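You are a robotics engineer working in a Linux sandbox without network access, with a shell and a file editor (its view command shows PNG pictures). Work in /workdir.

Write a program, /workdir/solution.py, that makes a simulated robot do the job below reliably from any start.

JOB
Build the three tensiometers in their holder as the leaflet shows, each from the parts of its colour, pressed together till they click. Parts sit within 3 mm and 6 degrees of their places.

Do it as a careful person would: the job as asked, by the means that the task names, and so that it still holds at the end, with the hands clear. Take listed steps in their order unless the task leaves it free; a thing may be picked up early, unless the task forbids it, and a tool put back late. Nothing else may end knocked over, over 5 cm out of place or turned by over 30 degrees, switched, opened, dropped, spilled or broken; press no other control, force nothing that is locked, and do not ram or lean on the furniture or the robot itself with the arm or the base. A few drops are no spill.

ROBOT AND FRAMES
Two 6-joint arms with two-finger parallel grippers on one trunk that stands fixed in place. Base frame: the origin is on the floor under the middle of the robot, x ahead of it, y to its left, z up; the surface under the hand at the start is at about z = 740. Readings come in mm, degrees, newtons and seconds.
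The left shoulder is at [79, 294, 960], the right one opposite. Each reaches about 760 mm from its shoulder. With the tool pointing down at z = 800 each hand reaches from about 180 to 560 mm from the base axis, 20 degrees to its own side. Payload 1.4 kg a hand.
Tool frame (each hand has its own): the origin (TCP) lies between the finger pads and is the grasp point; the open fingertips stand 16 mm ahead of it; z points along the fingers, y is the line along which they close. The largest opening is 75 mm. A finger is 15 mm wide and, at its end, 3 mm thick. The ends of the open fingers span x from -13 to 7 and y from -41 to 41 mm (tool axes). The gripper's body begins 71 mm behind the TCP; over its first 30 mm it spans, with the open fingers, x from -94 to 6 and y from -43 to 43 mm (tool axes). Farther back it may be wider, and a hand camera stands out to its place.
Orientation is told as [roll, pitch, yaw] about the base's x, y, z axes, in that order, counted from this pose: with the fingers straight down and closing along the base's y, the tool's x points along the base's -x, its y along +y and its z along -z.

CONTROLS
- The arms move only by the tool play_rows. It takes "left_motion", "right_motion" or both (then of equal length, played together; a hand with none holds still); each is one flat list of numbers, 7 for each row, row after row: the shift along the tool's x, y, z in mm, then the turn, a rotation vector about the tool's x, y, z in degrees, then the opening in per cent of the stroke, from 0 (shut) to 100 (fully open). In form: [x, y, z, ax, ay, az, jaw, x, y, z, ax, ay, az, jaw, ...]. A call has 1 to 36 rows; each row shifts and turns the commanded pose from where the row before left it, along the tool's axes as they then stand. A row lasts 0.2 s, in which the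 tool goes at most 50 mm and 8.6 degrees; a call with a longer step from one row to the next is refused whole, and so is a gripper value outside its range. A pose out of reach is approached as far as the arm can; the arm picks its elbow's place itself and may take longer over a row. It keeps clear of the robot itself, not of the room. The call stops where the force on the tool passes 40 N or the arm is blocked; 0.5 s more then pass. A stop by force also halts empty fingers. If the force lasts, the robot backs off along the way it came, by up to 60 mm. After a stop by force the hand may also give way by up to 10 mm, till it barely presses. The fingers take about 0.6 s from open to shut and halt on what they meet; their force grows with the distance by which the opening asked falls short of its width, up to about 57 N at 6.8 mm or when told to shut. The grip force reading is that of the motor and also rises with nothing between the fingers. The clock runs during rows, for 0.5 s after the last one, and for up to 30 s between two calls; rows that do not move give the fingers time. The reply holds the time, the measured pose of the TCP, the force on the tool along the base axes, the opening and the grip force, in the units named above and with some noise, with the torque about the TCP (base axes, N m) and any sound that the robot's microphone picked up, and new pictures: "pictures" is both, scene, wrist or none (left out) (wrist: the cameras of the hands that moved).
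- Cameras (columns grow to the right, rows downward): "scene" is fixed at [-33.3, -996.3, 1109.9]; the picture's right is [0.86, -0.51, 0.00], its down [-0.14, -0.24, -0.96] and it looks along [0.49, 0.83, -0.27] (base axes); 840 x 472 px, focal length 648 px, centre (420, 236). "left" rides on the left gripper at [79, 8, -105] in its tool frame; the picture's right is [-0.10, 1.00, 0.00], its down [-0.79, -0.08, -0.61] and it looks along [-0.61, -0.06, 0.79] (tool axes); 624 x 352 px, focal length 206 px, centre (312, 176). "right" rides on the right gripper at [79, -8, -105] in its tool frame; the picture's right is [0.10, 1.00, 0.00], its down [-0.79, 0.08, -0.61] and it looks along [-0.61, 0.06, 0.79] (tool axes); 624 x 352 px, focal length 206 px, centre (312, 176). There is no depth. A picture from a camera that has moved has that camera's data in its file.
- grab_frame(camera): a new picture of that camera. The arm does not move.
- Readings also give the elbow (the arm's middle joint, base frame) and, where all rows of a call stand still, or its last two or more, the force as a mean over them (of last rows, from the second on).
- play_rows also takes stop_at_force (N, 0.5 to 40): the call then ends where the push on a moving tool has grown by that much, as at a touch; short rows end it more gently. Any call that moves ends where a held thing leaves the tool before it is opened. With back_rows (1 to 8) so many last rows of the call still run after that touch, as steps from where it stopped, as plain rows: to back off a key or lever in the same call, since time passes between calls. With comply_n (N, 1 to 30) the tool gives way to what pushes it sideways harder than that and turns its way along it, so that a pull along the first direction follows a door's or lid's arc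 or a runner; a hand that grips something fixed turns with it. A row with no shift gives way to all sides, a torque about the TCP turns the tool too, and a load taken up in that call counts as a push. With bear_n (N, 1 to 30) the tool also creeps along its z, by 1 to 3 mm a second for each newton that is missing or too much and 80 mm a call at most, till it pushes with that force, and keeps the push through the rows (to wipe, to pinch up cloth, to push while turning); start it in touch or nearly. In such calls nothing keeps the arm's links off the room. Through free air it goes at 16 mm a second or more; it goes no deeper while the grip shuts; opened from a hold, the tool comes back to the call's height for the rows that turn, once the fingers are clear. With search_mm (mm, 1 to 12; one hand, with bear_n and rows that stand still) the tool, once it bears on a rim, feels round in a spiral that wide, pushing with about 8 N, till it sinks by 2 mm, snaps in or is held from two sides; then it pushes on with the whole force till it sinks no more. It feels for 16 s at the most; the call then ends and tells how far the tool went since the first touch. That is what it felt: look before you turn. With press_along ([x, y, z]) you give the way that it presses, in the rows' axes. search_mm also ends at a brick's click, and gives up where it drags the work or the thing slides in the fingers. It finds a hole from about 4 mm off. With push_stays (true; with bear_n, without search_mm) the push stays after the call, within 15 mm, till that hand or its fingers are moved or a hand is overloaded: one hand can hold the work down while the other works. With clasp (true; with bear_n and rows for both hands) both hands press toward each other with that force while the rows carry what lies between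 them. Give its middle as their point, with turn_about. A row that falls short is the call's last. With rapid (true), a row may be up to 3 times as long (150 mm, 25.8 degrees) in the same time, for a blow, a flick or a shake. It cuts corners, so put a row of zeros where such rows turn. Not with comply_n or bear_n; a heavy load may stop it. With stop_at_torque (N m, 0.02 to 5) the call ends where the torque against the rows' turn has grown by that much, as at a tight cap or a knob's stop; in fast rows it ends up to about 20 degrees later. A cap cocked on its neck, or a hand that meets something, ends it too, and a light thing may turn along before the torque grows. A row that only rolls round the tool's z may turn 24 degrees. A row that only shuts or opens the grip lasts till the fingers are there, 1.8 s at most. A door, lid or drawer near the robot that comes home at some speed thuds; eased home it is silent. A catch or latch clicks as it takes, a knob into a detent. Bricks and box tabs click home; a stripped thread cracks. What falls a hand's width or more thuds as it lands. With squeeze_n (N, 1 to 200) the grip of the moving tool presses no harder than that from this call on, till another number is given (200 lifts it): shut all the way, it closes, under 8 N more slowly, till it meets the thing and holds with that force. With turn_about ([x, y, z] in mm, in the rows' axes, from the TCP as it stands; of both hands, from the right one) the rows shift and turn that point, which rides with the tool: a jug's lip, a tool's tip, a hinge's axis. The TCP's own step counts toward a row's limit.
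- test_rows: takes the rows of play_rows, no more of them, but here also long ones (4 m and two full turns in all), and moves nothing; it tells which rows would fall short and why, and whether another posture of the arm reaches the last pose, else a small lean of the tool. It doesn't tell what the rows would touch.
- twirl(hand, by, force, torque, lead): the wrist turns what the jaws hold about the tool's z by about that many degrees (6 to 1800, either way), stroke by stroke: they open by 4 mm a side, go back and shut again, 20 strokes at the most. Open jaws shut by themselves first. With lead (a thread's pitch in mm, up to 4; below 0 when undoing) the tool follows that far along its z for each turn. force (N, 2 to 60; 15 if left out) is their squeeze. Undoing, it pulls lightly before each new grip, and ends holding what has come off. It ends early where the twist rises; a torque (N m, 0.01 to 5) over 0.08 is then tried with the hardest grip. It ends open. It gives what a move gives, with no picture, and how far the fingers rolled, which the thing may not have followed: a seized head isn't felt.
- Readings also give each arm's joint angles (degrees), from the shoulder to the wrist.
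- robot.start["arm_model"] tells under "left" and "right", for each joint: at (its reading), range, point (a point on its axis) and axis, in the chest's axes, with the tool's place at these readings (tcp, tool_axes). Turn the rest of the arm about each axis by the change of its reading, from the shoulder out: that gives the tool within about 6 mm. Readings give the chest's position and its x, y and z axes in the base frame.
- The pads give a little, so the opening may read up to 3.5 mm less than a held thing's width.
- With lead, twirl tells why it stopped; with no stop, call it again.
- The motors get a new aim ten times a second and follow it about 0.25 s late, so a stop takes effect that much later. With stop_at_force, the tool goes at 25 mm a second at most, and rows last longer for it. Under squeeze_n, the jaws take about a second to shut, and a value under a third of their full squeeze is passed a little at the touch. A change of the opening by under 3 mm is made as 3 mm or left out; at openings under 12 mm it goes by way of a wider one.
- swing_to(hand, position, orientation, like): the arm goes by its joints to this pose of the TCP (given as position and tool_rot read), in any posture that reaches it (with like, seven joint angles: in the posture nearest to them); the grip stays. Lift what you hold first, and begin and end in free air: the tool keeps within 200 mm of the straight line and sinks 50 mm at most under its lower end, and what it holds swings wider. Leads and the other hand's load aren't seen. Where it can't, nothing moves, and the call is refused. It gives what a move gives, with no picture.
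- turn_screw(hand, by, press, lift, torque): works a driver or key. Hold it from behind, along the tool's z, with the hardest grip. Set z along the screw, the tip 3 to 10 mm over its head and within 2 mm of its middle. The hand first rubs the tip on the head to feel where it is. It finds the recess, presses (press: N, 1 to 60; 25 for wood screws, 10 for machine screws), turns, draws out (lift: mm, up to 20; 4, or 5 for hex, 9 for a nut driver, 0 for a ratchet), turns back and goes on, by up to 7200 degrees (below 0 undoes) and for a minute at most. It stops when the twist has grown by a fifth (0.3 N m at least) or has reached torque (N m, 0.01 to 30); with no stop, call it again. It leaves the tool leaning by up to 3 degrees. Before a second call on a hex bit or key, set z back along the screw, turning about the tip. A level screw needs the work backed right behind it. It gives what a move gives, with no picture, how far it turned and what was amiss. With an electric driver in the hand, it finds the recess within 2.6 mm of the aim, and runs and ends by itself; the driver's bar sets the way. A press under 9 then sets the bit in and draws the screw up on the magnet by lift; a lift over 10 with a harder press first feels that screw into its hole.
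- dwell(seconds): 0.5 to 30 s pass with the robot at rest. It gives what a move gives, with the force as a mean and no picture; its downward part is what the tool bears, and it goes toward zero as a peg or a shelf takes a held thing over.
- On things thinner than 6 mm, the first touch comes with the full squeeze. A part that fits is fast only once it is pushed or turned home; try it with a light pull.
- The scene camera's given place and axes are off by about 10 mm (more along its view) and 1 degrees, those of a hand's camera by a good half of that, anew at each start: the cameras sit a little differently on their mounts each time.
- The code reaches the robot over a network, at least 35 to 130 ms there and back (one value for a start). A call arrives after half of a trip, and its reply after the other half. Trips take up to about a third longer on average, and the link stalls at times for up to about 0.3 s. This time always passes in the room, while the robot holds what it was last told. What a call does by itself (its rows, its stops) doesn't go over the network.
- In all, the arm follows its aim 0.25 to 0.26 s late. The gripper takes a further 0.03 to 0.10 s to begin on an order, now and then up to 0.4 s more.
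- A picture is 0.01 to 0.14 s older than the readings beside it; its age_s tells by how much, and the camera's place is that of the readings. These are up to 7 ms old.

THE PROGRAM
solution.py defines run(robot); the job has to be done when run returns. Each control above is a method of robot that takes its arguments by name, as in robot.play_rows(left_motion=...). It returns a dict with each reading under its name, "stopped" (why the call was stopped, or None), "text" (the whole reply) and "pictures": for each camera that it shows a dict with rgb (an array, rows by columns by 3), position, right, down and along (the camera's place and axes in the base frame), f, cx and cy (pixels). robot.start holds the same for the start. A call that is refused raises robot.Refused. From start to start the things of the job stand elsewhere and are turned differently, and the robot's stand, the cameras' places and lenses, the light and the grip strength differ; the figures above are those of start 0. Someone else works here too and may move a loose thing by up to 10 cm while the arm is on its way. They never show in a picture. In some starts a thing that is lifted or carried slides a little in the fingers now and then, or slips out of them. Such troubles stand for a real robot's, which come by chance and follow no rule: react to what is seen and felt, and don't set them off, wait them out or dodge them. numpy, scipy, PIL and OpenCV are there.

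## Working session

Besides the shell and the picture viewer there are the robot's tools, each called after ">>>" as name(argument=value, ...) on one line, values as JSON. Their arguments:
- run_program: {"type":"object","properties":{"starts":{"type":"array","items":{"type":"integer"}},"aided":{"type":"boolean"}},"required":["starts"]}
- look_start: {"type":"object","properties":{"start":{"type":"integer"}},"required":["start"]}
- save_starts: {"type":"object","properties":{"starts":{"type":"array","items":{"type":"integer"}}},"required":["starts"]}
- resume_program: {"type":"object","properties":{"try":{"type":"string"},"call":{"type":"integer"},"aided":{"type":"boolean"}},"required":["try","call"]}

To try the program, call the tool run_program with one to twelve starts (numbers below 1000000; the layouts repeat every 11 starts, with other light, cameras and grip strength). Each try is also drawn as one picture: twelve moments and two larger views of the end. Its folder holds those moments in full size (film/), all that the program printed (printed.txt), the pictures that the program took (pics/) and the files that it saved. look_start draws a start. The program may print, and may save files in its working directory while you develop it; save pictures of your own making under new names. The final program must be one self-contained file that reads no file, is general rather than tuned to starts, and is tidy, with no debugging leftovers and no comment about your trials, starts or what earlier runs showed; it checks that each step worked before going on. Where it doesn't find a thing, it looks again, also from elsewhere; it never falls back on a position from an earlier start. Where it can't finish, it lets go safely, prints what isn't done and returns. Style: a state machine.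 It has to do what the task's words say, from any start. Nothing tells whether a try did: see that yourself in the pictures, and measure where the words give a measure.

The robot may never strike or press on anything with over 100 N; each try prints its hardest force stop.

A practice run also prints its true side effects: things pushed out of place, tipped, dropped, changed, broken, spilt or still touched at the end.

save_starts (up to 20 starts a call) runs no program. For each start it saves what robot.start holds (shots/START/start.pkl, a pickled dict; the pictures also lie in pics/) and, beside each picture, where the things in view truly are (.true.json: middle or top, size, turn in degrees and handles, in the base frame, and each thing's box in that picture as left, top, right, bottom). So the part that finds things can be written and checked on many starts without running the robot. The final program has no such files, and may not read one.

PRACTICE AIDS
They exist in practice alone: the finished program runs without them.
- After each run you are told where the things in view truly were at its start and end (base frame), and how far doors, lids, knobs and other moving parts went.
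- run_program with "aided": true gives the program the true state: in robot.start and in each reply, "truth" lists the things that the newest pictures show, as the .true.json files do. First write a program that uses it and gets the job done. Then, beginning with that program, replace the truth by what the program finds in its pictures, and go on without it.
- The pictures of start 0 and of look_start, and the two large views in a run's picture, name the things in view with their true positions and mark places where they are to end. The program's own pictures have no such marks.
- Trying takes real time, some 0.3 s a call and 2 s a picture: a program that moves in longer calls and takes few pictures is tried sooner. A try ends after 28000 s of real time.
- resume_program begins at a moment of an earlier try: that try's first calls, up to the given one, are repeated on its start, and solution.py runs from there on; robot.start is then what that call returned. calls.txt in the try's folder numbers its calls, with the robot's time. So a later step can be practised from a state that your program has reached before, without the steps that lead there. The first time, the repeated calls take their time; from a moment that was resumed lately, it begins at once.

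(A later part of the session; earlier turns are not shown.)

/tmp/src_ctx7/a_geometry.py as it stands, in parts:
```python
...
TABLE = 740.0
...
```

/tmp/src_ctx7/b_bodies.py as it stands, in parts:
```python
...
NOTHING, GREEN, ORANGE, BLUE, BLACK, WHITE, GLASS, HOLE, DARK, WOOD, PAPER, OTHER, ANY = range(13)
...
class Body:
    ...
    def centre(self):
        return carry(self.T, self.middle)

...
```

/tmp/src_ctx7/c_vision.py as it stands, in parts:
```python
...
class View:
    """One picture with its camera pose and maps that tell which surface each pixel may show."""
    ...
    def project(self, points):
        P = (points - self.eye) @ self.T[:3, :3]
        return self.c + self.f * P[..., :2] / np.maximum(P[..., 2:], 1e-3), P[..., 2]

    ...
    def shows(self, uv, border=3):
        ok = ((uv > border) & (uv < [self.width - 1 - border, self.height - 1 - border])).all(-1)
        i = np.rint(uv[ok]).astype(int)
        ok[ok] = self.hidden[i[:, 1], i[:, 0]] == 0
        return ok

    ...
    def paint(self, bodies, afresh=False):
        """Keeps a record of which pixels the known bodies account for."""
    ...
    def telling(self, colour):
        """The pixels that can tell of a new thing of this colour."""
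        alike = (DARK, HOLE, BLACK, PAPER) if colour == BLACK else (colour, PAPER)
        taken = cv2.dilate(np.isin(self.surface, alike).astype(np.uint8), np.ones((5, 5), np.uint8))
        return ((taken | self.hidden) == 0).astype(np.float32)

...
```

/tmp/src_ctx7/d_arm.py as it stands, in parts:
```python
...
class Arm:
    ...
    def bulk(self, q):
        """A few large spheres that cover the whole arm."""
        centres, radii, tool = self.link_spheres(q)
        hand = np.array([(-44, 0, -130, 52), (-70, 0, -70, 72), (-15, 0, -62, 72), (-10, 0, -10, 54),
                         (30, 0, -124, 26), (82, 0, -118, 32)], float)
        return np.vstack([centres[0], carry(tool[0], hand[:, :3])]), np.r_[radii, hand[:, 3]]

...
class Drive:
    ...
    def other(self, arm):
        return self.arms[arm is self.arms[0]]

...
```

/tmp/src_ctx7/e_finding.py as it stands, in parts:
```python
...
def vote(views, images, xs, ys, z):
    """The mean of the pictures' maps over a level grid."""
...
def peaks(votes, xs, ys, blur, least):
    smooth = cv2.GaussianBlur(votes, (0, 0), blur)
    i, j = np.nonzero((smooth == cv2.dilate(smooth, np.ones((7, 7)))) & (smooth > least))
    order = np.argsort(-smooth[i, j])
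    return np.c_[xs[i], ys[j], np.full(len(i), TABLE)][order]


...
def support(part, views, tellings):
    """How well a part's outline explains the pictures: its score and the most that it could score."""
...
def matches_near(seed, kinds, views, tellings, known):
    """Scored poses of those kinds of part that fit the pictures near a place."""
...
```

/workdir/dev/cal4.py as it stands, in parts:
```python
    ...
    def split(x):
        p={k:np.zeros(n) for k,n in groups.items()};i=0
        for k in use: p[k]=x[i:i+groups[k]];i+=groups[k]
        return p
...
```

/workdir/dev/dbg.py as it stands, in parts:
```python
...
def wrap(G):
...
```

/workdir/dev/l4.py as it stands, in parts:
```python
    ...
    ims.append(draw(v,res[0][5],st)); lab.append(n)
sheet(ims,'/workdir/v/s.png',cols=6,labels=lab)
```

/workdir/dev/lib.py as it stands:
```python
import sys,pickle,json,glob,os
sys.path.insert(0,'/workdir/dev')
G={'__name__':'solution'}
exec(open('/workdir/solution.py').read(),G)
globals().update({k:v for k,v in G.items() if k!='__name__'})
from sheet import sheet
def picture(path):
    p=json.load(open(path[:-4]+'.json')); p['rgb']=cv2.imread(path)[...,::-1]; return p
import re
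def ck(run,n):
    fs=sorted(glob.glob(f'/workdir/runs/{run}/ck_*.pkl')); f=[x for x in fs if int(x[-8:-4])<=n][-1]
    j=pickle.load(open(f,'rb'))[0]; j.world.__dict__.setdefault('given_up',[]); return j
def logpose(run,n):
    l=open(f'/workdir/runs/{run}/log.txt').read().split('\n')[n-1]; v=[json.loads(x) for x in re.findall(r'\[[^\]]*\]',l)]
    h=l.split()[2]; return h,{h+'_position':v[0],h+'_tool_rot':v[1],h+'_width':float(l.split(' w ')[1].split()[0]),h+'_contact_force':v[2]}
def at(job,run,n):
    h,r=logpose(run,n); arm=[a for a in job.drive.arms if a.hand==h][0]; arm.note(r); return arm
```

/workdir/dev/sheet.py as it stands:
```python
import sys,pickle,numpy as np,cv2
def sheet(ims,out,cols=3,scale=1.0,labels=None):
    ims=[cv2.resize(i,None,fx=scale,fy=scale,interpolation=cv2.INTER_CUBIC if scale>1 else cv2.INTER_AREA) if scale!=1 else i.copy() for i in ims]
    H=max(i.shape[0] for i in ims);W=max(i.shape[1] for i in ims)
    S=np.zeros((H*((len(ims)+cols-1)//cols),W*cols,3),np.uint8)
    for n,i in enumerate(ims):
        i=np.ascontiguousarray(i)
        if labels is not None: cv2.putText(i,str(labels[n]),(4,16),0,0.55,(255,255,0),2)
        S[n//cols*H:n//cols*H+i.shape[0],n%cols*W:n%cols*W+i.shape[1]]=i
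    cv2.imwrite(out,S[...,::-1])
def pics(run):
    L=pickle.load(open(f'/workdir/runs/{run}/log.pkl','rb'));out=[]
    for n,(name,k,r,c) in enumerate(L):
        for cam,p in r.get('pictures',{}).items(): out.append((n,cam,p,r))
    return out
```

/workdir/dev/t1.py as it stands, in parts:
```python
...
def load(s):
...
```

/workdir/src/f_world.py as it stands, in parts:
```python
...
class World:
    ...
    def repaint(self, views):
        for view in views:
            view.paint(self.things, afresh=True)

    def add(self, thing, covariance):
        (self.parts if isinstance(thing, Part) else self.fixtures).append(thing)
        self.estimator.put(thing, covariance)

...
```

```bash
cd /workdir; cat dev/dbg.py; sed -n 1,110p runs/041_start65/log.txt | cut -c1-150 | sed -n '30,80p'; ls runs/041_start65/pics | grep png | sed -n 1,60p | tr '\n' ' '
```

```text
"""development hooks: logs, annotated pictures, checkpoints"""
import pickle,time,os,sys,types,traceback,numpy as np,cv2
np.set_printoptions(precision=1,suppress=True,linewidth=200)
def wrap(G):
    M=types.ModuleType('sol'); M.__dict__.update(G); sys.modules['sol']=M
    for k,v in G.items():
        if isinstance(v,type) and v.__module__==G.get('__name__') or k in('Grip','Hold','Transfer'): v.__module__='sol'
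    Job,World,Drive,Sighting,carry,norm=(G[k] for k in 'Job World Drive Sighting carry norm'.split())
    S=dict(calls=0,look=0,t0=time.time(),truth=None,clock=0)
    class R:
        def __init__(s,r): s.r=r; s.start=r.start; s.Refused=r.Refused
        def play_rows(s,**k):
            r=s.r.play_rows(**k); S['calls']+=1; S['clock']=r['clock']
            if r.get('truth'): S['truth']=r['truth']
            h='left' if 'left_motion' in k else 'right'
            with open('log.txt','a') as f: print(S['calls'],'%.1f'%r['clock'],h,len(k[h+'_motion'])//7,r[h+'_position'],r[h+'_tool_rot'],'w',r[h+'_width'],'g',r[h+'_grasp_force'],'F',r[h+'_contact_force'],r.get('heard') or '',r['stopped'] or '',file=f)
            if r.get('heard') and 'snap' not in str(r['heard']): print('   HEARD',r['heard'])
            return r
    def lean(T):
        a=T[:3,2]; return 'end' if abs(a[1])>.9 else '%d'%round(np.degrees(np.arctan2(-a[0],-a[2])))
    def jtrace(job,state):
        n=state.__name__; x=''
        if n=='approach':
            m=job.move; h=-(m.grip.T[:3,3]-[0,0,7])@m.grip.T[:3,2]
            x='%s at %s t%.0f %s lean %s h%.0f cost %.1f open %.0f -> %s'%(m.part,m.part.centre.round(),m.part.tilt,m.grip.arm.hand,lean(m.grip.T),h,m.cost,m.pick.opening,'STACK' if job.to_stack else '%s t%.0f'%(m.goal.part.centre.round(),m.goal.part.tilt))
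        if n=='search': x=[str(p) for p in job.world.missing]
        if n=='carry': x='w %.1f'%job.arm.opening
        print('[%d %.0fs r%.0f] %s'%(S['calls'],S['clock'],time.time()-S['t0'],n),x,flush=True)
        if n in('choose','inspect'):
            r,v=job.robot,job.views; job.robot=job.drive.robot=None; job.views=[]; m=job.move; job.move=None
            pickle.dump((job,n,S['calls'],S['look']),open('ck_%04d.pkl'%S['calls'],'wb')); job.robot=job.drive.robot=r; job.views=v; job.move=m
    def wtrace(w,view,arm,target):
        S['look']+=1; k=2
        im=cv2.resize(view.rgb.astype(np.uint8),None,fx=k,fy=k,interpolation=cv2.INTER_CUBIC)
        bodies=w.things+([arm.held()] if arm.load else [])
        hid=view.hidden.copy(); view.mask()
        for b in bodies:
            s=Sighting.of(view,b,bodies,2)
            if s is None: continue
            for u,e in zip(view.project(carry(b.T,s.points))[0],s.errors()):
                x,y=np.rint((u+.5)*k-.5).astype(int); im[y:y+2,x:x+2]=(255,0,255) if abs(e)<1 else (255,255,0)
        view.hidden=hid
        cv2.imwrite('L%03d.jpg'%S['look'],im[::-1,::-1,::-1],[1,88])
        x='   look %d'%S['look']
        if target is not None: x+=' target %s'%(w.edge_counts.get(target),)+' c %s'%target.centre+' t%.1f'%target.tilt
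        if arm.load:
            d=G['difference'](arm.load.T,arm.taken); x+=' load %.2f d %s lean %s'%(arm.load_agreement,d[[0,1,2,4]],lean(arm.load.T))
        print(x,flush=True)
    slide=Drive.slide
    def slide2(d,arm,goal,*a,**k):
        e0=G['difference'](goal,arm.tool); r=slide(d,arm,goal,*a,**k)
        if os.path.exists('/tmp/verbose'): print('      slide',e0,'left',G['difference'](goal,arm.tool),'F',arm.force)
        if S['calls']>int(open('/tmp/stop').read()): raise SystemError('stop')
        return r
    Drive.slide=slide2
    ml=World.measure_load
    def ml2(w,arm,view):
        rec=dict(rgb=view.rgb.astype(np.uint8),f=view.f,c=view.c,given=view.given,hand=arm.hand,values=arm.model.values.copy(),opening=arm.opening,other=view.other_arm,light=view.light,
                 taken=arm.taken.copy(),kind=arm.load.kind,colour=arm.load.colour,stacks=[(s.colour,s.T,s.sections) for s in w.stacks.values()],first=arm.load.__dict__.setdefault('first',arm.taken.copy()),n=S['look']+1)
        ml(w,arm,view); rec['result']=arm.load.T.copy(); pickle.dump(rec,open('load_%03d.pkl'%rec['n'],'wb'))
    World.measure_load=ml2
    Job.trace=jtrace; World.trace=wtrace
    def run(robot):
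        job=Job(R(robot)); first=None; out=sys.stdout
        if not os.path.exists('/tmp/exp.py'): sys.stdout=open('dev.txt','w',buffering=1)
        if robot.start['clock']>5:
            old,n,S['calls'],S['look']=pickle.load(open(open('/tmp/resume').read().strip(),'rb'))
            for p in old.world.things+old.world.missing:
                if isinstance(p,G['Part']) and not hasattr(p,'scale'): p.scale=np.ones(3)
            for k,v in old.__dict__.items():
                if k!='robot' and not (k=='searches' and isinstance(v,int)): job.__dict__[k]=v
            job.world.__dict__.setdefault('given_up',[])
            job.drive.robot=job.robot; job.drive.note(robot.start)
            job.survey=getattr(job,n)
        try:
            if os.path.exists('/tmp/exp.py'): exec(open('/tmp/exp.py').read(),dict(G,job=job,S=S))
            else: job.run()
        except Exception: traceback.print_exc(file=sys.stdout)
        print('END real %.0f calls %d'%(time.time()-S['t0'],S['calls']))
        if sys.stdout is not out:
            sys.stdout.close(); sys.stdout=out
            print(''.join([l[:110].rstrip()+'\n' for l in open('dev.txt') if not l.startswith((' ','[','mount')) or 'HEARD' in l][-8:]))
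    return run
30 85.8 right 2 [273.9, -490.5, 947.1] [1.2, -0.1, 63.0] w 75.0 g 0.1 F [1.2, -2.0, 0.0]  
31 91.5 right 25 [329.2, -386.2, 965.3] [0.2, -0.5, -42.7] w 75.0 g 0.0 F [-2.3, 0.3, -0.5]  
32 92.4 right 2 [329.2, -386.2, 965.3] [0.2, -0.5, -42.7] w 75.0 g 0.0 F [-4.0, 0.1, -0.1]  
33 125.2 right 11 [327.6, -332.9, 944.6] [1.3, 5.2, 6.3] w 75.0 g 0.1 F [-3.1, 0.4, 0.1]  
34 126.2 right 2 [327.6, -332.9, 944.6] [1.3, 5.2, 6.3] w 75.0 g 0.1 F [-2.3, 0.1, -0.5]  
35 129.8 right 13 [271.7, -167.7, 931.0] [3.2, 4.3, 70.2] w 75.0 g 0.1 F [-0.1, -1.1, 0.4]  
36 130.8 right 2 [271.7, -167.8, 931.0] [3.2, 4.3, 70.2] w 75.0 g 0.0 F [-0.9, -0.9, 0.3]  
37 137.4 right 28 [279.2, -135.0, 915.9] [-6.0, 0.3, -55.7] w 75.0 g 0.0 F [0.7, 0.3, -1.2]  
38 138.3 right 2 [279.2, -135.0, 916.0] [-6.0, 0.3, -55.7] w 75.0 g 0.0 F [0.1, 2.1, -1.4]  
39 143.0 right 18 [424.3, -139.2, 925.3] [-16.6, -5.7, 36.6] w 75.0 g 0.1 F [-1.6, -1.8, 0.7]  
40 143.9 right 2 [424.3, -139.3, 925.3] [-16.6, -5.7, 36.6] w 75.0 g 0.1 F [-2.1, -2.0, -0.6]  
41 148.2 right 14 [492.2, -100.2, 903.2] [-22.5, -4.1, 103.3] w 75.0 g 0.1 F [2.0, 0.5, 0.2]  
42 149.2 right 2 [492.1, -100.2, 903.2] [-22.5, -4.1, 103.3] w 75.0 g 0.0 F [1.3, 2.0, -1.1]  
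43 156.0 right 26 [444.4, -108.6, 903.8] [21.9, 1.1, -29.3] w 75.0 g 0.0 F [3.0, 0.9, -0.4]  
44 157.0 right 2 [444.5, -108.7, 903.9] [21.9, 1.1, -29.3] w 75.0 g 0.0 F [2.3, 1.1, 0.8]  
45 162.0 right 14 [526.6, -284.0, 903.3] [-4.5, -22.3, 15.6] w 75.0 g 0.1 F [-4.0, 0.3, -0.4]  
46 163.0 right 2 [526.6, -284.0, 903.3] [-4.5, -22.3, 15.6] w 75.0 g 0.0 F [-3.6, 0.6, -0.7]  
47 168.2 right 15 [438.1, -391.5, 913.3] [-0.3, -13.6, -61.6] w 75.0 g 0.0 F [4.1, -0.4, 1.4]  
48 169.1 right 2 [438.1, -391.5, 913.1] [-0.3, -13.6, -61.6] w 75.0 g 0.0 F [3.7, -0.9, 0.6]  
49 179.4 right 25 [391.0, -410.4, 874.3] [-4.1, -39.3, 63.3] w 75.0 g 0.0 F [-3.4, 3.6, -0.2]  
50 180.3 right 2 [391.5, -411.3, 875.0] [-4.2, -39.3, 63.4] w 75.0 g 0.1 F [-1.0, 2.6, -0.3]  
51 188.1 right 7 [482.3, -400.6, 907.3] [-9.5, -14.0, 61.4] w 75.0 g 0.0 F [-3.8, 0.8, -0.6]  
52 189.1 right 2 [482.3, -400.6, 907.3] [-9.5, -14.0, 61.4] w 75.0 g 0.0 F [-3.5, 0.8, -0.6]  
53 195.3 right 16 [343.2, -550.6, 915.6] [-2.9, -6.5, -17.7] w 75.0 g 0.0 F [0.4, 0.7, -0.8]  
54 196.3 right 2 [343.2, -550.6, 915.6] [-3.0, -6.5, -17.6] w 75.0 g 0.0 F [0.2, 0.0, -1.2]  
55 203.0 right 18 [261.9, -511.2, 915.3] [5.8, -1.9, 69.6] w 75.0 g 0.1 F [1.7, -1.8, 0.5]  
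56 203.9 right 2 [261.8, -511.1, 915.3] [5.8, -1.9, 69.6] w 75.0 g 0.2 F [0.3, -0.5, -0.3]  
57 211.2 right 21 [312.1, -414.4, 933.6] [-0.7, 4.8, -36.1] w 75.0 g 0.0 F [2.4, -1.7, 0.3]  
58 212.2 right 2 [312.0, -414.4, 933.5] [-0.7, 4.9, -36.1] w 75.0 g 0.0 F [-0.5, -0.8, 0.5]  
59 216.8 right 6 [272.1, -394.2, 1017.2] [-0.1, -6.8, -24.3] w 75.0 g 0.0 F [1.7, -0.9, 1.4]  
60 218.4 left 5 [326.0, 333.0, 944.4] [-1.0, 5.1, -7.1] w 75.0 g 0.0 F [0.6, -0.4, 1.9]  
61 219.3 left 2 [325.9, 333.0, 944.4] [-1.0, 5.1, -7.1] w 75.0 g 0.0 F [0.2, -0.1, 0.6]  
62 225.4 left 13 [275.1, 167.5, 930.7] [-3.0, 4.4, -69.9] w 75.0 g 0.1 F [0.1, 0.7, -0.7]  
63 226.4 left 2 [275.1, 167.5, 930.8] [-3.0, 4.4, -69.9] w 75.0 g 0.1 F [0.7, -0.2, -0.5]  
64 236.2 left 28 [278.6, 134.7, 916.6] [5.7, 0.6, 55.6] w 75.0 g 0.0 F [-1.9, 0.8, -1.4]  
65 237.1 left 2 [278.6, 134.7, 916.6] [5.7, 0.6, 55.6] w 75.0 g 0.0 F [-2.8, 0.5, -0.2]  
66 244.2 left 18 [424.7, 139.3, 925.3] [16.4, -5.4, -36.2] w 75.0 g 0.1 F [-3.0, 2.0, -1.0]  
67 245.2 left 2 [424.7, 139.2, 925.3] [16.4, -5.4, -36.2] w 75.0 g 0.0 F [-4.3, 2.9, -0.3]  
68 251.9 left 14 [491.0, 100.4, 903.0] [22.7, -3.9, -103.7] w 75.0 g 0.0 F [0.9, -0.9, -0.8]  
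69 252.9 left 2 [490.9, 100.4, 903.0] [22.7, -3.9, -103.7] w 75.0 g 0.1 F [2.1, 0.3, -0.3]  
70 261.9 left 26 [444.7, 108.7, 903.8] [-21.8, 1.5, 29.6] w 75.0 g 0.1 F [2.8, 0.3, 1.2]  
71 262.9 left 2 [444.7, 108.7, 903.7] [-21.7, 1.5, 29.6] w 75.0 g 0.1 F [1.8, -0.3, 0.2]  
72 272.0 left 25 [526.4, 283.8, 903.4] [4.2, -22.7, -15.5] w 75.0 g 0.0 F [-2.9, 0.1, -0.3]  
73 273.0 left 2 [526.5, 283.8, 903.4] [4.2, -22.7, -15.4] w 75.0 g 0.1 F [-3.9, -0.3, -0.9]  
74 280.5 left 16 [449.4, 297.1, 912.8] [0.2, -13.6, 47.1] w 75.0 g 0.0 F [2.8, -0.2, 1.0]  
75 281.4 left 2 [449.3, 297.1, 912.8] [0.2, -13.6, 47.1] w 75.0 g 0.0 F [2.8, 0.2, -0.5]  
76 294.3 left 32 [620.6, 93.1, 844.2] [-1.7, -55.3, -17.4] w 38.1 g 0.0 F [1.2, 0.3, 1.3]  
77 295.3 left 2 [620.6, 93.1, 844.1] [-1.7, -55.3, -17.4] w 38.1 g 0.0 F [1.2, -0.3, 1.5]  
78 296.9 left 4 [650.5, 78.9, 819.0] [-2.3, -55.7, -17.2] w 38.1 g 0.0 F [-0.4, 0.1, -0.2]  
79 297.9 left 2 [649.7, 78.3, 817.6] [-2.2, -55.5, -17.3] w 38.1 g 0.1 F [1.1, 0.2, 1.1]  
80 298.8 left 2 [649.6, 78.2, 817.5] [-2.2, -55.5, -17.3] w 38.1 g 0.1 F [1.5, 0.6, 0.3]  
000_left.png 000_right.png 000_scene.png 003_left.png 006_left.png 009_left.png 012_left.png 015_left.png 018_left.png 022_right.png 024_right.png 028_right.png 031_right.png 034_right.png 037_right.png 040_right.png 043_right.png 046_right.png 049_right.png 051_right.png 054_right.png 056_right.png 059_right.png 061_right.png 064_right.png 067_right.png 070_right.png 072_right.png 075_right.png 078_right.png 080_right.png 084_left.png 086_left.png 089_left.png 091_left.png 094_left.png 096_left.png 099_left.png 1000_left.png 1002_left.png 1004_left.png 1006_left.png 1008_left.png 1010_left.png 1012_left.png 1014_left.png 1016_left.png 1018_left.png 101_left.png 1021_left.png 1024_right.png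 1026_right.png 1028_right.png 1030_right.png 1032_right.png 1034_right.png 1036_right.png 1038_right.png 1040_right.png 1042_right.png 
```

```bash
cd /workdir; sed -n 30,40p runs/041_start65/calls.txt | cut -c1-160; ls runs/041_start65/pics/*.png | xargs -n1 basename | sort -n | sed -n 1,70p | tr '\n' ' '; cat runs/041_start65/pics/046_right.json | head -c 700
```

```text
30 85.8 s play_rows
31 91.5 s play_rows
32 92.4 s play_rows
33 125.2 s play_rows
34 126.2 s play_rows
35 129.8 s play_rows
36 130.8 s play_rows
37 137.4 s play_rows
38 138.3 s play_rows
39 143.0 s play_rows
40 143.9 s play_rows
000_left.png 000_right.png 000_scene.png 003_left.png 006_left.png 009_left.png 012_left.png 015_left.png 018_left.png 022_right.png 024_right.png 028_right.png 031_right.png 034_right.png 037_right.png 040_right.png 043_right.png 046_right.png 049_right.png 051_right.png 054_right.png 056_right.png 059_right.png 061_right.png 064_right.png 067_right.png 070_right.png 072_right.png 075_right.png 078_right.png 080_right.png 084_left.png 086_left.png 089_left.png 091_left.png 094_left.png 096_left.png 099_left.png 101_left.png 104_left.png 107_left.png 111_left.png 113_left.png 117_left.png 131_left.png 134_left.png 138_right.png 140_right.png 142_right.png 148_right.png 150_right.png 153_right.png 168_right.png 172_left.png 175_left.png 177_left.png 181_left.png 184_left.png 189_left.png 191_left.png 194_left.png 199_left.png 202_left.png 207_left.png 209_left.png 211_left.png 214_left.png 219_left.png 222_left.png 227_left.png {"position": [265.1, -337.5, 1069.6], "right": [0.6034, 0.7974, 0.0029], "down": [0.6252, -0.4754, 0.619], "along": [0.495, -0.3717, -0.7854], "f": 205.6, "cx": 312.0, "cy": 176.0, "age_s": 0.03}
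```

```bash
cd /workdir; cat > dev/f65.py <<'EOF'
from lib import *
import dbg; dbg.wrap(G)
run='041_start65'
job=ck(run,32); w=job.world
fs=sorted([f for f in glob.glob(f'/workdir/runs/{run}/pics/*.png') if not os.path.basename(f).startswith('000')],key=lambda f:int(os.path.basename(f).split('_')[0]))
views=[]
for f in fs[:37]:
    arm=[a for a in job.drive.arms if a.hand in f][0]; other=job.drive.other(arm)
    v=View(picture(f),arm.model,75.0,other.bulk(other.park),arm.light); views.append(v)
pickle.dump((job,views),open('/tmp/v65.pkl','wb'))
w.repaint(views)
c=np.array([680,-357,753.])
ims=[]
for k,v in enumerate(views):
    uv,d=v.project(c)
    if v.shows(uv[None])[0] and d>0:
        x,y=np.rint(uv).astype(int)
        get=lambda im: cv2.resize(cv2.getRectSubPix(im.astype(np.float32),(50,50),(float(x),float(y))),None,fx=3,fy=3,interpolation=cv2.INTER_NEAREST)
        a=get(v.rgb); m=np.dstack([get(v.maps[ORANGE])*255,get(v.telling(ORANGE))*80,get(v.maps[WOOD])*255])
        ims.append(np.vstack([a,m]).astype(np.uint8)); print(k,v.light.round(),round(d))
sheet(ims,'/workdir/v/s.png',cols=8,scale=1)
EOF
cd dev; python f65.py
```

```text
Traceback (most recent call last):
  File "/workdir/dev/f65.py", line 20, in <module>
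    ims.append(np.vstack([a,m]).astype(np.uint8)); print(k,v.light.round(),round(d))
                                                                           ~~~~~^^^
TypeError: type numpy.ndarray doesn't define __round__ method
```

View /workdir/v/s.png

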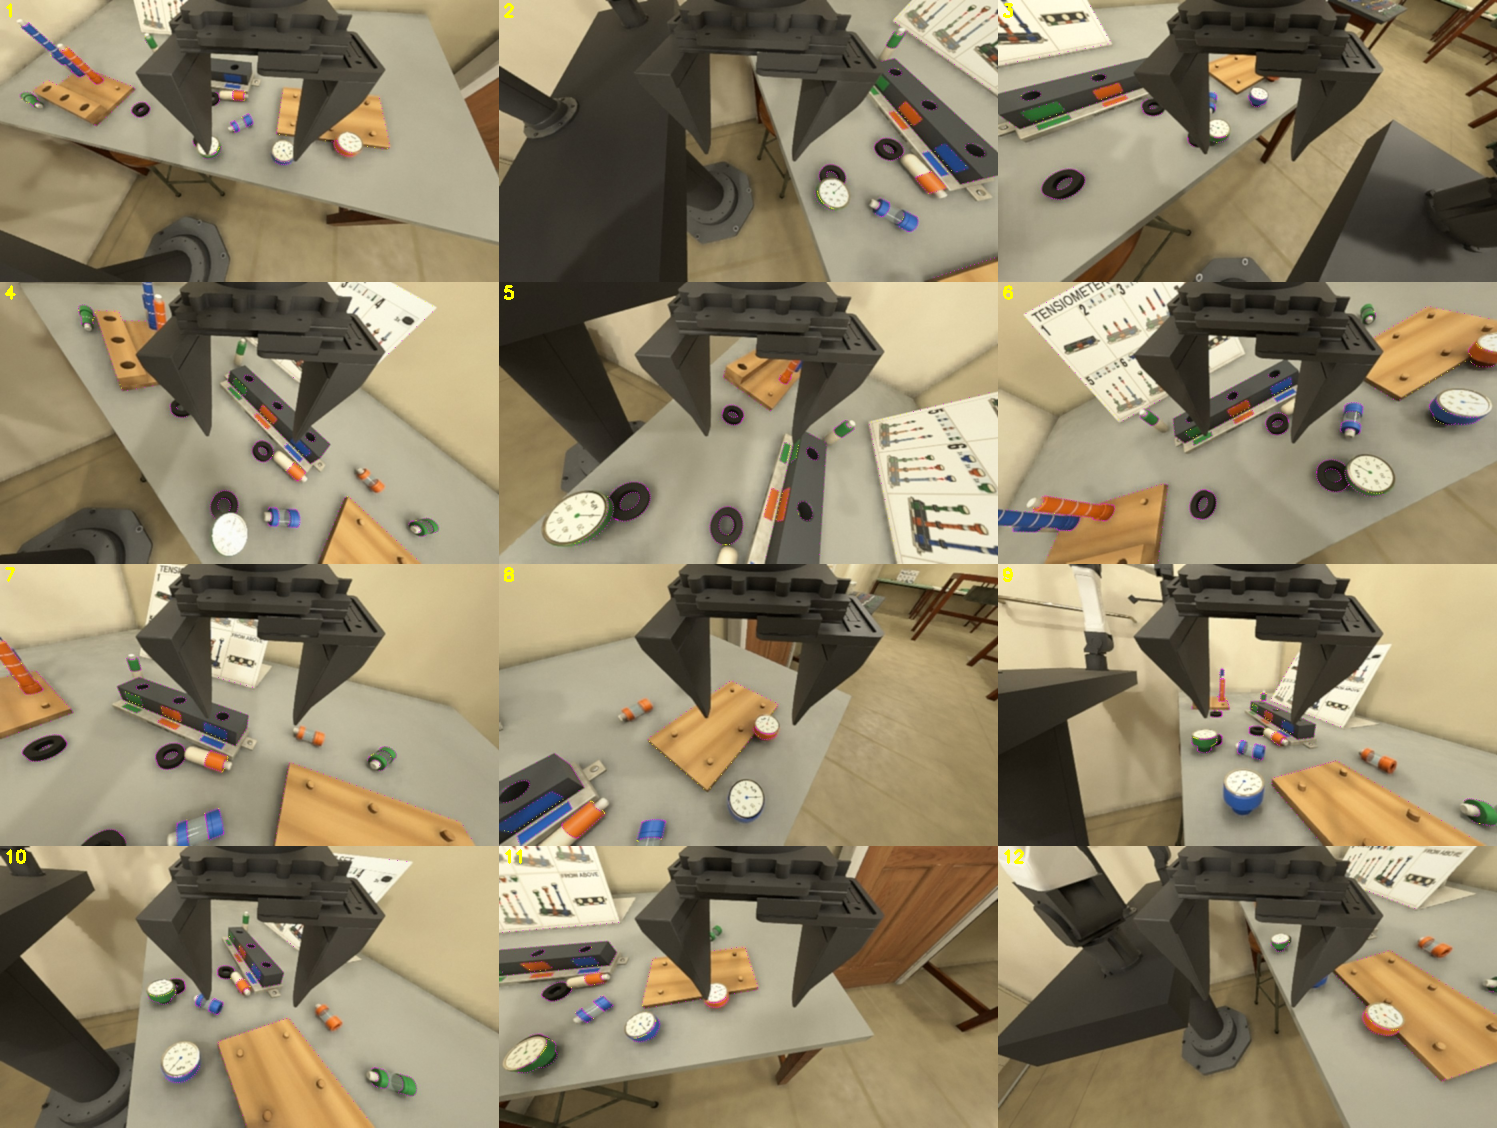

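```bash
cd /workdir/dev; sed -i 's/round(d))/int(d))/' f65.py; python f65.py
```

```text
0 [178. 173. 153.] 566
4 [166. 162. 143.] 486
9 [166. 160. 136.] 421
10 [170. 164. 139.] 358
11 [171. 164. 140.] 361
12 [183. 175. 150.] 465
13 [176. 169. 145.] 418
18 [172. 166. 141.] 377
21 [174. 167. 143.] 340
22 [166. 160. 137.] 326
23 [181. 173. 147.] 326
24 [171. 165. 141.] 340
26 [169. 162. 139.] 361
28 [149. 145. 127.] 582
33 [159. 154. 136.] 414
34 [171. 165. 146.] 503
36 [149. 146. 127.] 378
```

View /workdir/v/s.png

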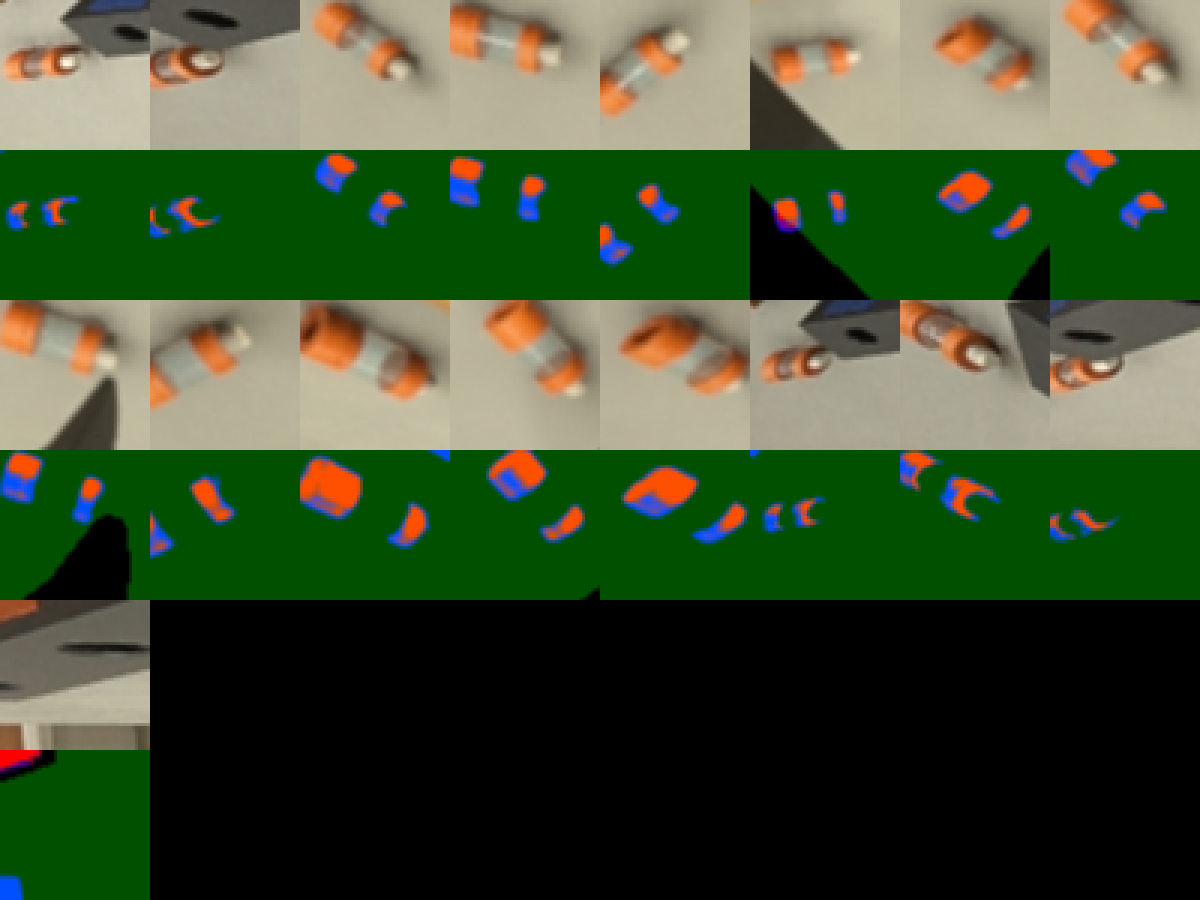

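```bash
cd /workdir/dev; cat > col1.py <<'EOF'
from lib import *
import dbg; dbg.wrap(G)
out={}
for d in sorted(glob.glob('/workdir/runs/041_*')+glob.glob('/workdir/runs/038_*')+glob.glob('/workdir/runs/036_*')+glob.glob('/workdir/runs/032_*')):
    run=os.path.basename(d)
    cks=sorted(glob.glob(d+'/ck_*.pkl'))
    if not cks: continue
    try: job=ck(run,int(cks[0][-8:-4]))
    except Exception as e: print(run,e); continue
    w=job.world
    fs=sorted([f for f in glob.glob(f'{d}/pics/*.png') if not os.path.basename(f).startswith('000')],key=lambda f:int(os.path.basename(f).split('_')[0]))[:16]
    rows=[]
    if run=='041_start65':
        pass
    for n,f in enumerate(fs):
        arm=[a for a in job.drive.arms if a.hand in f][0]; other=job.drive.other(arm)
        v=View(picture(f),arm.model,75.0,other.bulk(other.park),arm.light)
        v.paint(w.things,afresh=True); full=v.surface.copy(); depth=v.depth.copy()
        v.paint(w.parts,afresh=True); part=(v.depth<=depth+0.1)&(v.depth<1e4)
        for name,s,own in (('orange',ORANGE,True),('mark',ORANGE,False),('wood',WOOD,False),('green',GREEN,True),('blue',BLUE,True),('white',WHITE,True)):
            m=cv2.erode(((full==s)&(part==own)&(v.hidden==0)).astype(np.uint8),np.ones((3,3) if s!=WOOD else (7,7),np.uint8))>0
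            px=v.rgb[m]
            if len(px)>1500: px=px[np.random.choice(len(px),1500,replace=False)]
            rows.append((name,arm.hand,v.light,px))
    out[run]=rows
pickle.dump(out,open('/tmp/col.pkl','wb')); print(len(out))
EOF
python col1.py 2>&1 | tail -5
cat > col2.py <<'EOF'
import pickle,numpy as np,cv2
from sheet import sheet
D=pickle.load(open('/tmp/col.pkl','rb'))
ims=[];labs=[]
for run,rows in D.items():
  for hand in ('right',):
    im=np.zeros((200,260,3),np.float32)
    for name,h,light,px in rows:
        if h!=hand or name not in('orange','wood','mark') or not len(px): continue
        r,g,b=np.log(px*(128/light)+8).T
        x=np.clip((r-g)*200+20,0,259).astype(int); y=np.clip(199-px[:,0]*199/255,0,199).astype(int)
        np.add.at(im[...,{'orange':0,'wood':2,'mark':1}[name]],(y,x),1)
    im=np.clip(np.sqrt(im)*110,0,255); im[:,int(.49*200+20)]=120
    ims.append(im.astype(np.uint8)); labs.append(run[-2:])
sheet(ims,'/workdir/v/s.png',cols=6,scale=1,labels=labs)
EOF
python col2.py
```

```text
28
```

View /workdir/v/s.png

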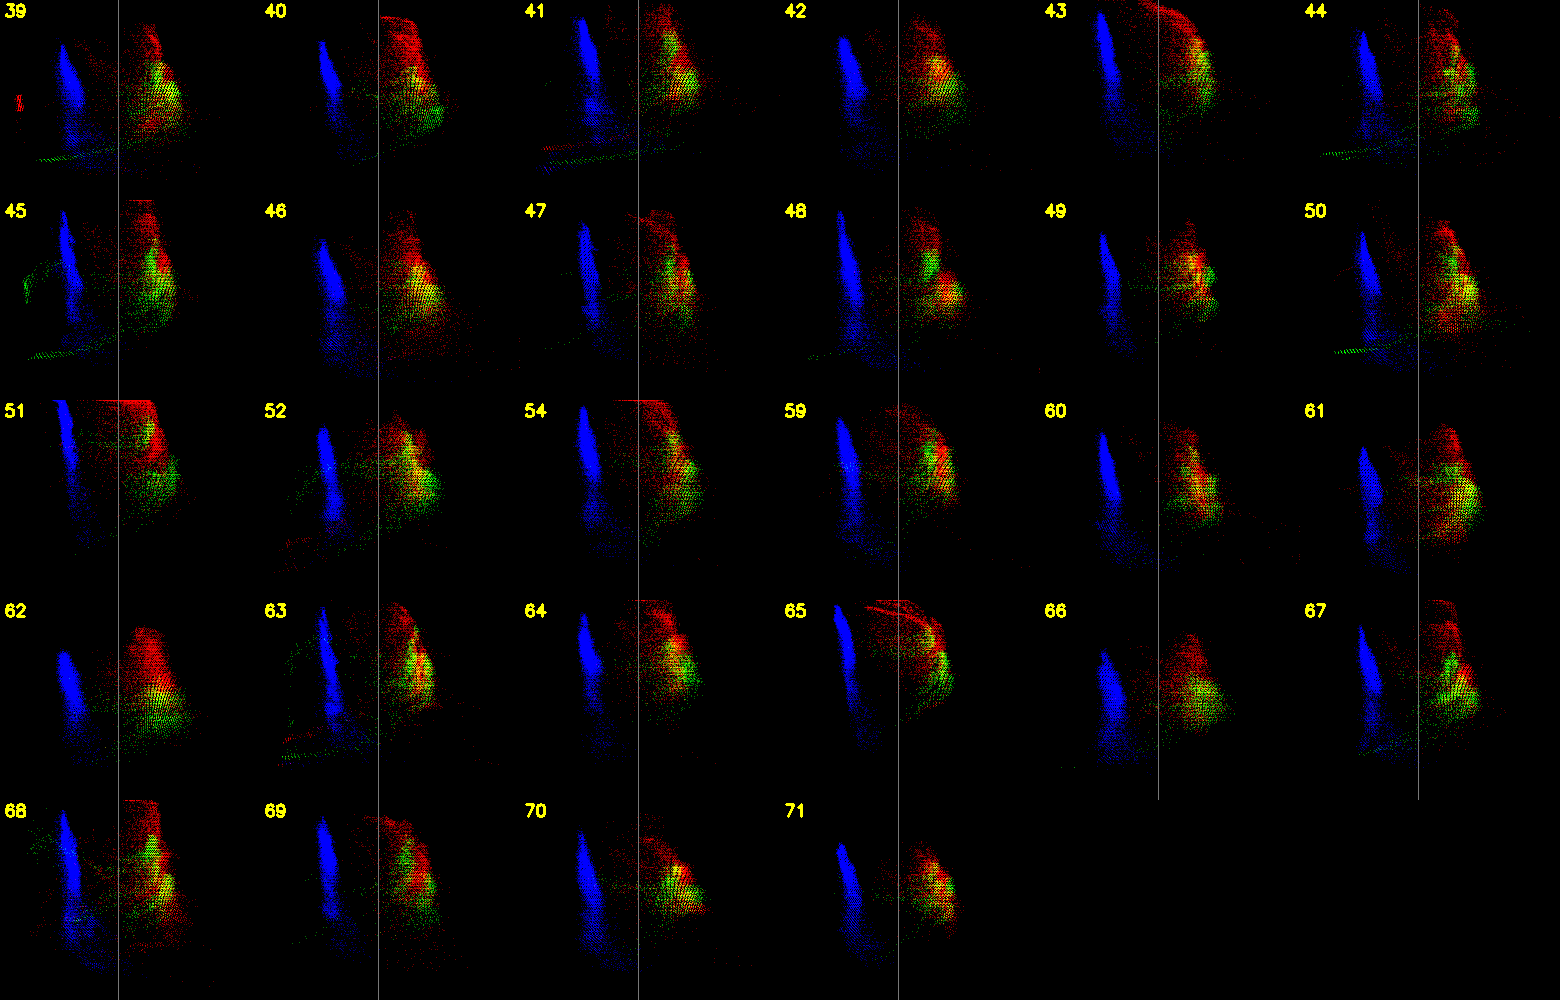

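```bash
cd /workdir/dev; cat > col3.py <<'EOF'
import pickle,numpy as np
D=pickle.load(open('/tmp/col.pkl','rb'))
ramp=lambda x,a,b: np.clip((x-a)/(b-a),0,1)
def maps(px,light,k,lo):
    r,g,b=np.log(px*(128/light)+8).T
    boost=1+k*ramp(px.max(1),lo,250)
    red,blue=(r-g)*boost,(b-g)*boost
    lit=ramp(np.maximum(np.maximum(r,g),b),3.3,3.7)
    return dict(orange=ramp(red,.41,.57)*lit,green=ramp(np.minimum(-red,.1-blue),.16,.4)*lit,blue=ramp(np.minimum(blue,(blue-red)/1.7),.24,.44)*lit,
                wood=ramp(red,.1,.18)*ramp(red,.55,.43)*ramp(blue,-.15,-.27)*lit)
for k,lo in ((0,190),(.3,190),(.45,190),(.55,190),(.45,210),(.6,210),(.75,210)):
    res={}
    for run,rows in D.items():
        for hand in('left','right'):
            for name,mp in (('orange','orange'),('wood','orange'),('wood','wood'),('green','green'),('blue','blue'),('white','orange'),('white','blue')):
                v=[maps(px,l,k,lo)[mp] for n,h,l,px in rows if n==name and h==hand and len(px)]
                if v and len(np.concatenate(v))>300:
                    v=np.concatenate(v); res.setdefault((name,mp),[]).append((v.mean(),run[-2:]+hand[0]))
    print(k,lo,' | '.join('%s>%s %.3f worst %.3f %s'%(a[:2],b[:2],np.mean([x[0] for x in v]),*((min if a==b else max)(v))) for (a,b),v in res.items()))
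EOF
python col3.py
```

```text
0 190 or>or 0.935 worst 0.795 65r | wo>or 0.003 worst 0.014 39l | wo>wo 0.992 worst 0.963 48l | gr>gr 0.950 worst 0.888 62l | bl>bl 0.885 worst 0.782 51r | wh>or 0.001 worst 0.017 64l | wh>bl 0.000 worst 0.002 63r
0.3 190 or>or 0.947 worst 0.821 39r | wo>or 0.003 worst 0.014 39l | wo>wo 0.992 worst 0.964 48l | gr>gr 0.950 worst 0.888 62l | bl>bl 0.885 worst 0.783 51r | wh>or 0.001 worst 0.017 64l | wh>bl 0.000 worst 0.002 63r
0.45 190 or>or 0.949 worst 0.821 39r | wo>or 0.003 worst 0.014 39l | wo>wo 0.992 worst 0.964 48l | gr>gr 0.950 worst 0.888 62l | bl>bl 0.885 worst 0.783 51r | wh>or 0.001 worst 0.017 64l | wh>bl 0.000 worst 0.002 63r
0.55 190 or>or 0.951 worst 0.821 39r | wo>or 0.003 worst 0.014 39l | wo>wo 0.992 worst 0.964 48l | gr>gr 0.950 worst 0.888 62l | bl>bl 0.885 worst 0.783 51r | wh>or 0.001 worst 0.017 64l | wh>bl 0.000 worst 0.002 63r
0.45 210 or>or 0.945 worst 0.821 39r | wo>or 0.003 worst 0.014 39l | wo>wo 0.992 worst 0.963 48l | gr>gr 0.950 worst 0.888 62l | bl>bl 0.885 worst 0.782 51r | wh>or 0.001 worst 0.017 64l | wh>bl 0.000 worst 0.002 63r
0.6 210 or>or 0.946 worst 0.821 39r | wo>or 0.003 worst 0.014 39l | wo>wo 0.992 worst 0.963 48l | gr>gr 0.950 worst 0.888 62l | bl>bl 0.885 worst 0.782 51r | wh>or 0.001 worst 0.017 64l | wh>bl 0.000 worst 0.002 63r
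0.75 210 or>or 0.947 worst 0.821 39r | wo>or 0.003 worst 0.014 39l | wo>wo 0.992 worst 0.963 48l | gr>gr 0.950 worst 0.888 62l | bl>bl 0.885 worst 0.782 51r | wh>or 0.001 worst 0.017 64l | wh>bl 0.000 worst 0.002 63r
```

```bash
cd /workdir/dev; cat > f65b.py <<'EOF'
from lib import *
import dbg; dbg.wrap(G)
job,views=pickle.load(open('/tmp/v65.pkl','rb')); w=job.world
c=np.array([680,-357,753.])
def test(views,tag):
    w.repaint(views); colour=ORANGE; bench=w.bench
    xs, ys = np.arange(bench[0], min(bench[1], 850), 5.0), np.arange(bench[2], bench[3], 5.0)
    tellings = [view.telling(colour) for view in views]
    images = [(view.maps[colour], telling) for view, telling in zip(views, tellings)]
    votes = np.max([vote(views, images, xs, ys, TABLE + z) for z in (10, 24, 55)], 0)
    near=np.hypot(*np.meshgrid(xs-c[0],ys-c[1],indexing='ij'))<40
    sm=cv2.GaussianBlur(ramp(votes,.35,.8),(0,0),1.8)
    print(tag,'vote',votes[near].max().round(2),'smooth',sm[near].max().round(3),'seeds',peaks(ramp(votes,.35,.8),xs,ys,1.8,.08)[:,:2].tolist())
    print('  other thr',peaks(ramp(votes,.15,.6),xs,ys,1.8,.08)[:,:2].tolist())
    m=matches_near(np.r_[c[:2],TABLE],w.missing,views,tellings,w.things)
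    for s,p in m: print('   ',round(s),p.centre.round(),np.round(support(p,views,tellings)))
for vs,tag in((views[:16],'survey'),(views[16:],'search'),(views[16:27],'right')): test(vs,tag)
for v in views:
    r,g,b=np.moveaxis(np.log(v.rgb*(128/v.light)+8),2,0)
    v.maps[ORANGE]=ramp((r-g)*(1+.55*ramp(v.rgb[...,0],190,250)),.41,.57)*ramp(np.maximum(np.maximum(r,g),b),3.3,3.7)
for vs,tag in((views[:16],'survey'),(views[16:],'search'),(views[16:27],'right')): test(vs,tag)
EOF
python f65b.py
```

```text
survey vote 0.9 smooth 0.246 seeds [[648.1580120982296, -386.8179418558401], [648.1580120982296, -351.8179418558401]]
  other thr [[648.1580120982296, -386.8179418558401], [648.1580120982296, -351.8179418558401]]
search vote 0.92 smooth 0.256 seeds [[653.1580120982296, -386.8179418558401], [653.1580120982296, -351.8179418558401]]
  other thr [[653.1580120982296, -386.8179418558401], [653.1580120982296, -351.8179418558401]]
right vote 0.92 smooth 0.397 seeds [[653.1580120982296, -386.8179418558401], [653.1580120982296, -351.8179418558401]]
  other thr [[648.1580120982296, -386.8179418558401], [653.1580120982296, -351.8179418558401]]
survey vote 0.9 smooth 0.424 seeds [[653.1580120982296, -386.8179418558401], [653.1580120982296, -351.8179418558401]]
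  other thr [[658.1580120982296, -386.8179418558401], [653.1580120982296, -351.8179418558401]]
    942 [ 659. -365.  753.] [ 813. 1627.]
    945 [ 659. -365.  753.] [ 814. 1626.]
search vote 0.92 smooth 0.439 seeds [[658.1580120982296, -386.8179418558401], [653.1580120982296, -351.8179418558401]]
  other thr [[658.1580120982296, -386.8179418558401], [653.1580120982296, -351.8179418558401]]
    1855 [ 660. -366.  752.] [1601. 2878.]
    1863 [ 660. -366.  752.] [1599. 2882.]
right vote 0.92 smooth 0.553 seeds [[653.1580120982296, -386.8179418558401], [653.1580120982296, -351.8179418558401]]
  other thr [[653.1580120982296, -386.8179418558401], [658.1580120982296, -351.8179418558401]]
    1662 [ 659. -366.  753.] [1438. 2267.]
    1661 [ 659. -366.  753.] [1437. 2268.]
    731 [ 661. -373.  751.] [ 757. 2095.]
```

```bash
cd /workdir/dev; cat > col4.py <<'EOF'
import pickle,numpy as np,cv2
from sheet import sheet
D=pickle.load(open('/tmp/col.pkl','rb'))
ims=[];labs=[]
for run,rows in D.items():
  if run[-2:] not in ('43','51','54','62','63','65','66','68','69','46','41','59'): continue
  for hand in ('right',):
    im=np.zeros((150,260,3),np.float32)
    for name,h,light,px in rows:
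        if name not in('blue','green','white') or not len(px): continue
        r,g,b=np.log(px*(128/light)+8).T; red,blue=r-g,b-g
        f=np.minimum(blue,(blue-red)/1.7)/.34 if name!='green' else np.minimum(-red,.1-blue)/.28
        x=np.clip(f*70+40,0,259).astype(int); y=np.clip(149-px.max(1)*149/255,0,149).astype(int)
        np.add.at(im[...,{'white':0,'blue':2,'green':1}[name]],(y,x),1)
    im=np.clip(np.sqrt(im)*90,0,255); im[:,110]=120
    ims.append(im.astype(np.uint8)); labs.append(run[-2:])
sheet(ims,'/workdir/v/s.png',cols=4,scale=1,labels=labs)
EOF
python col4.py
```

```text
(no output)
```

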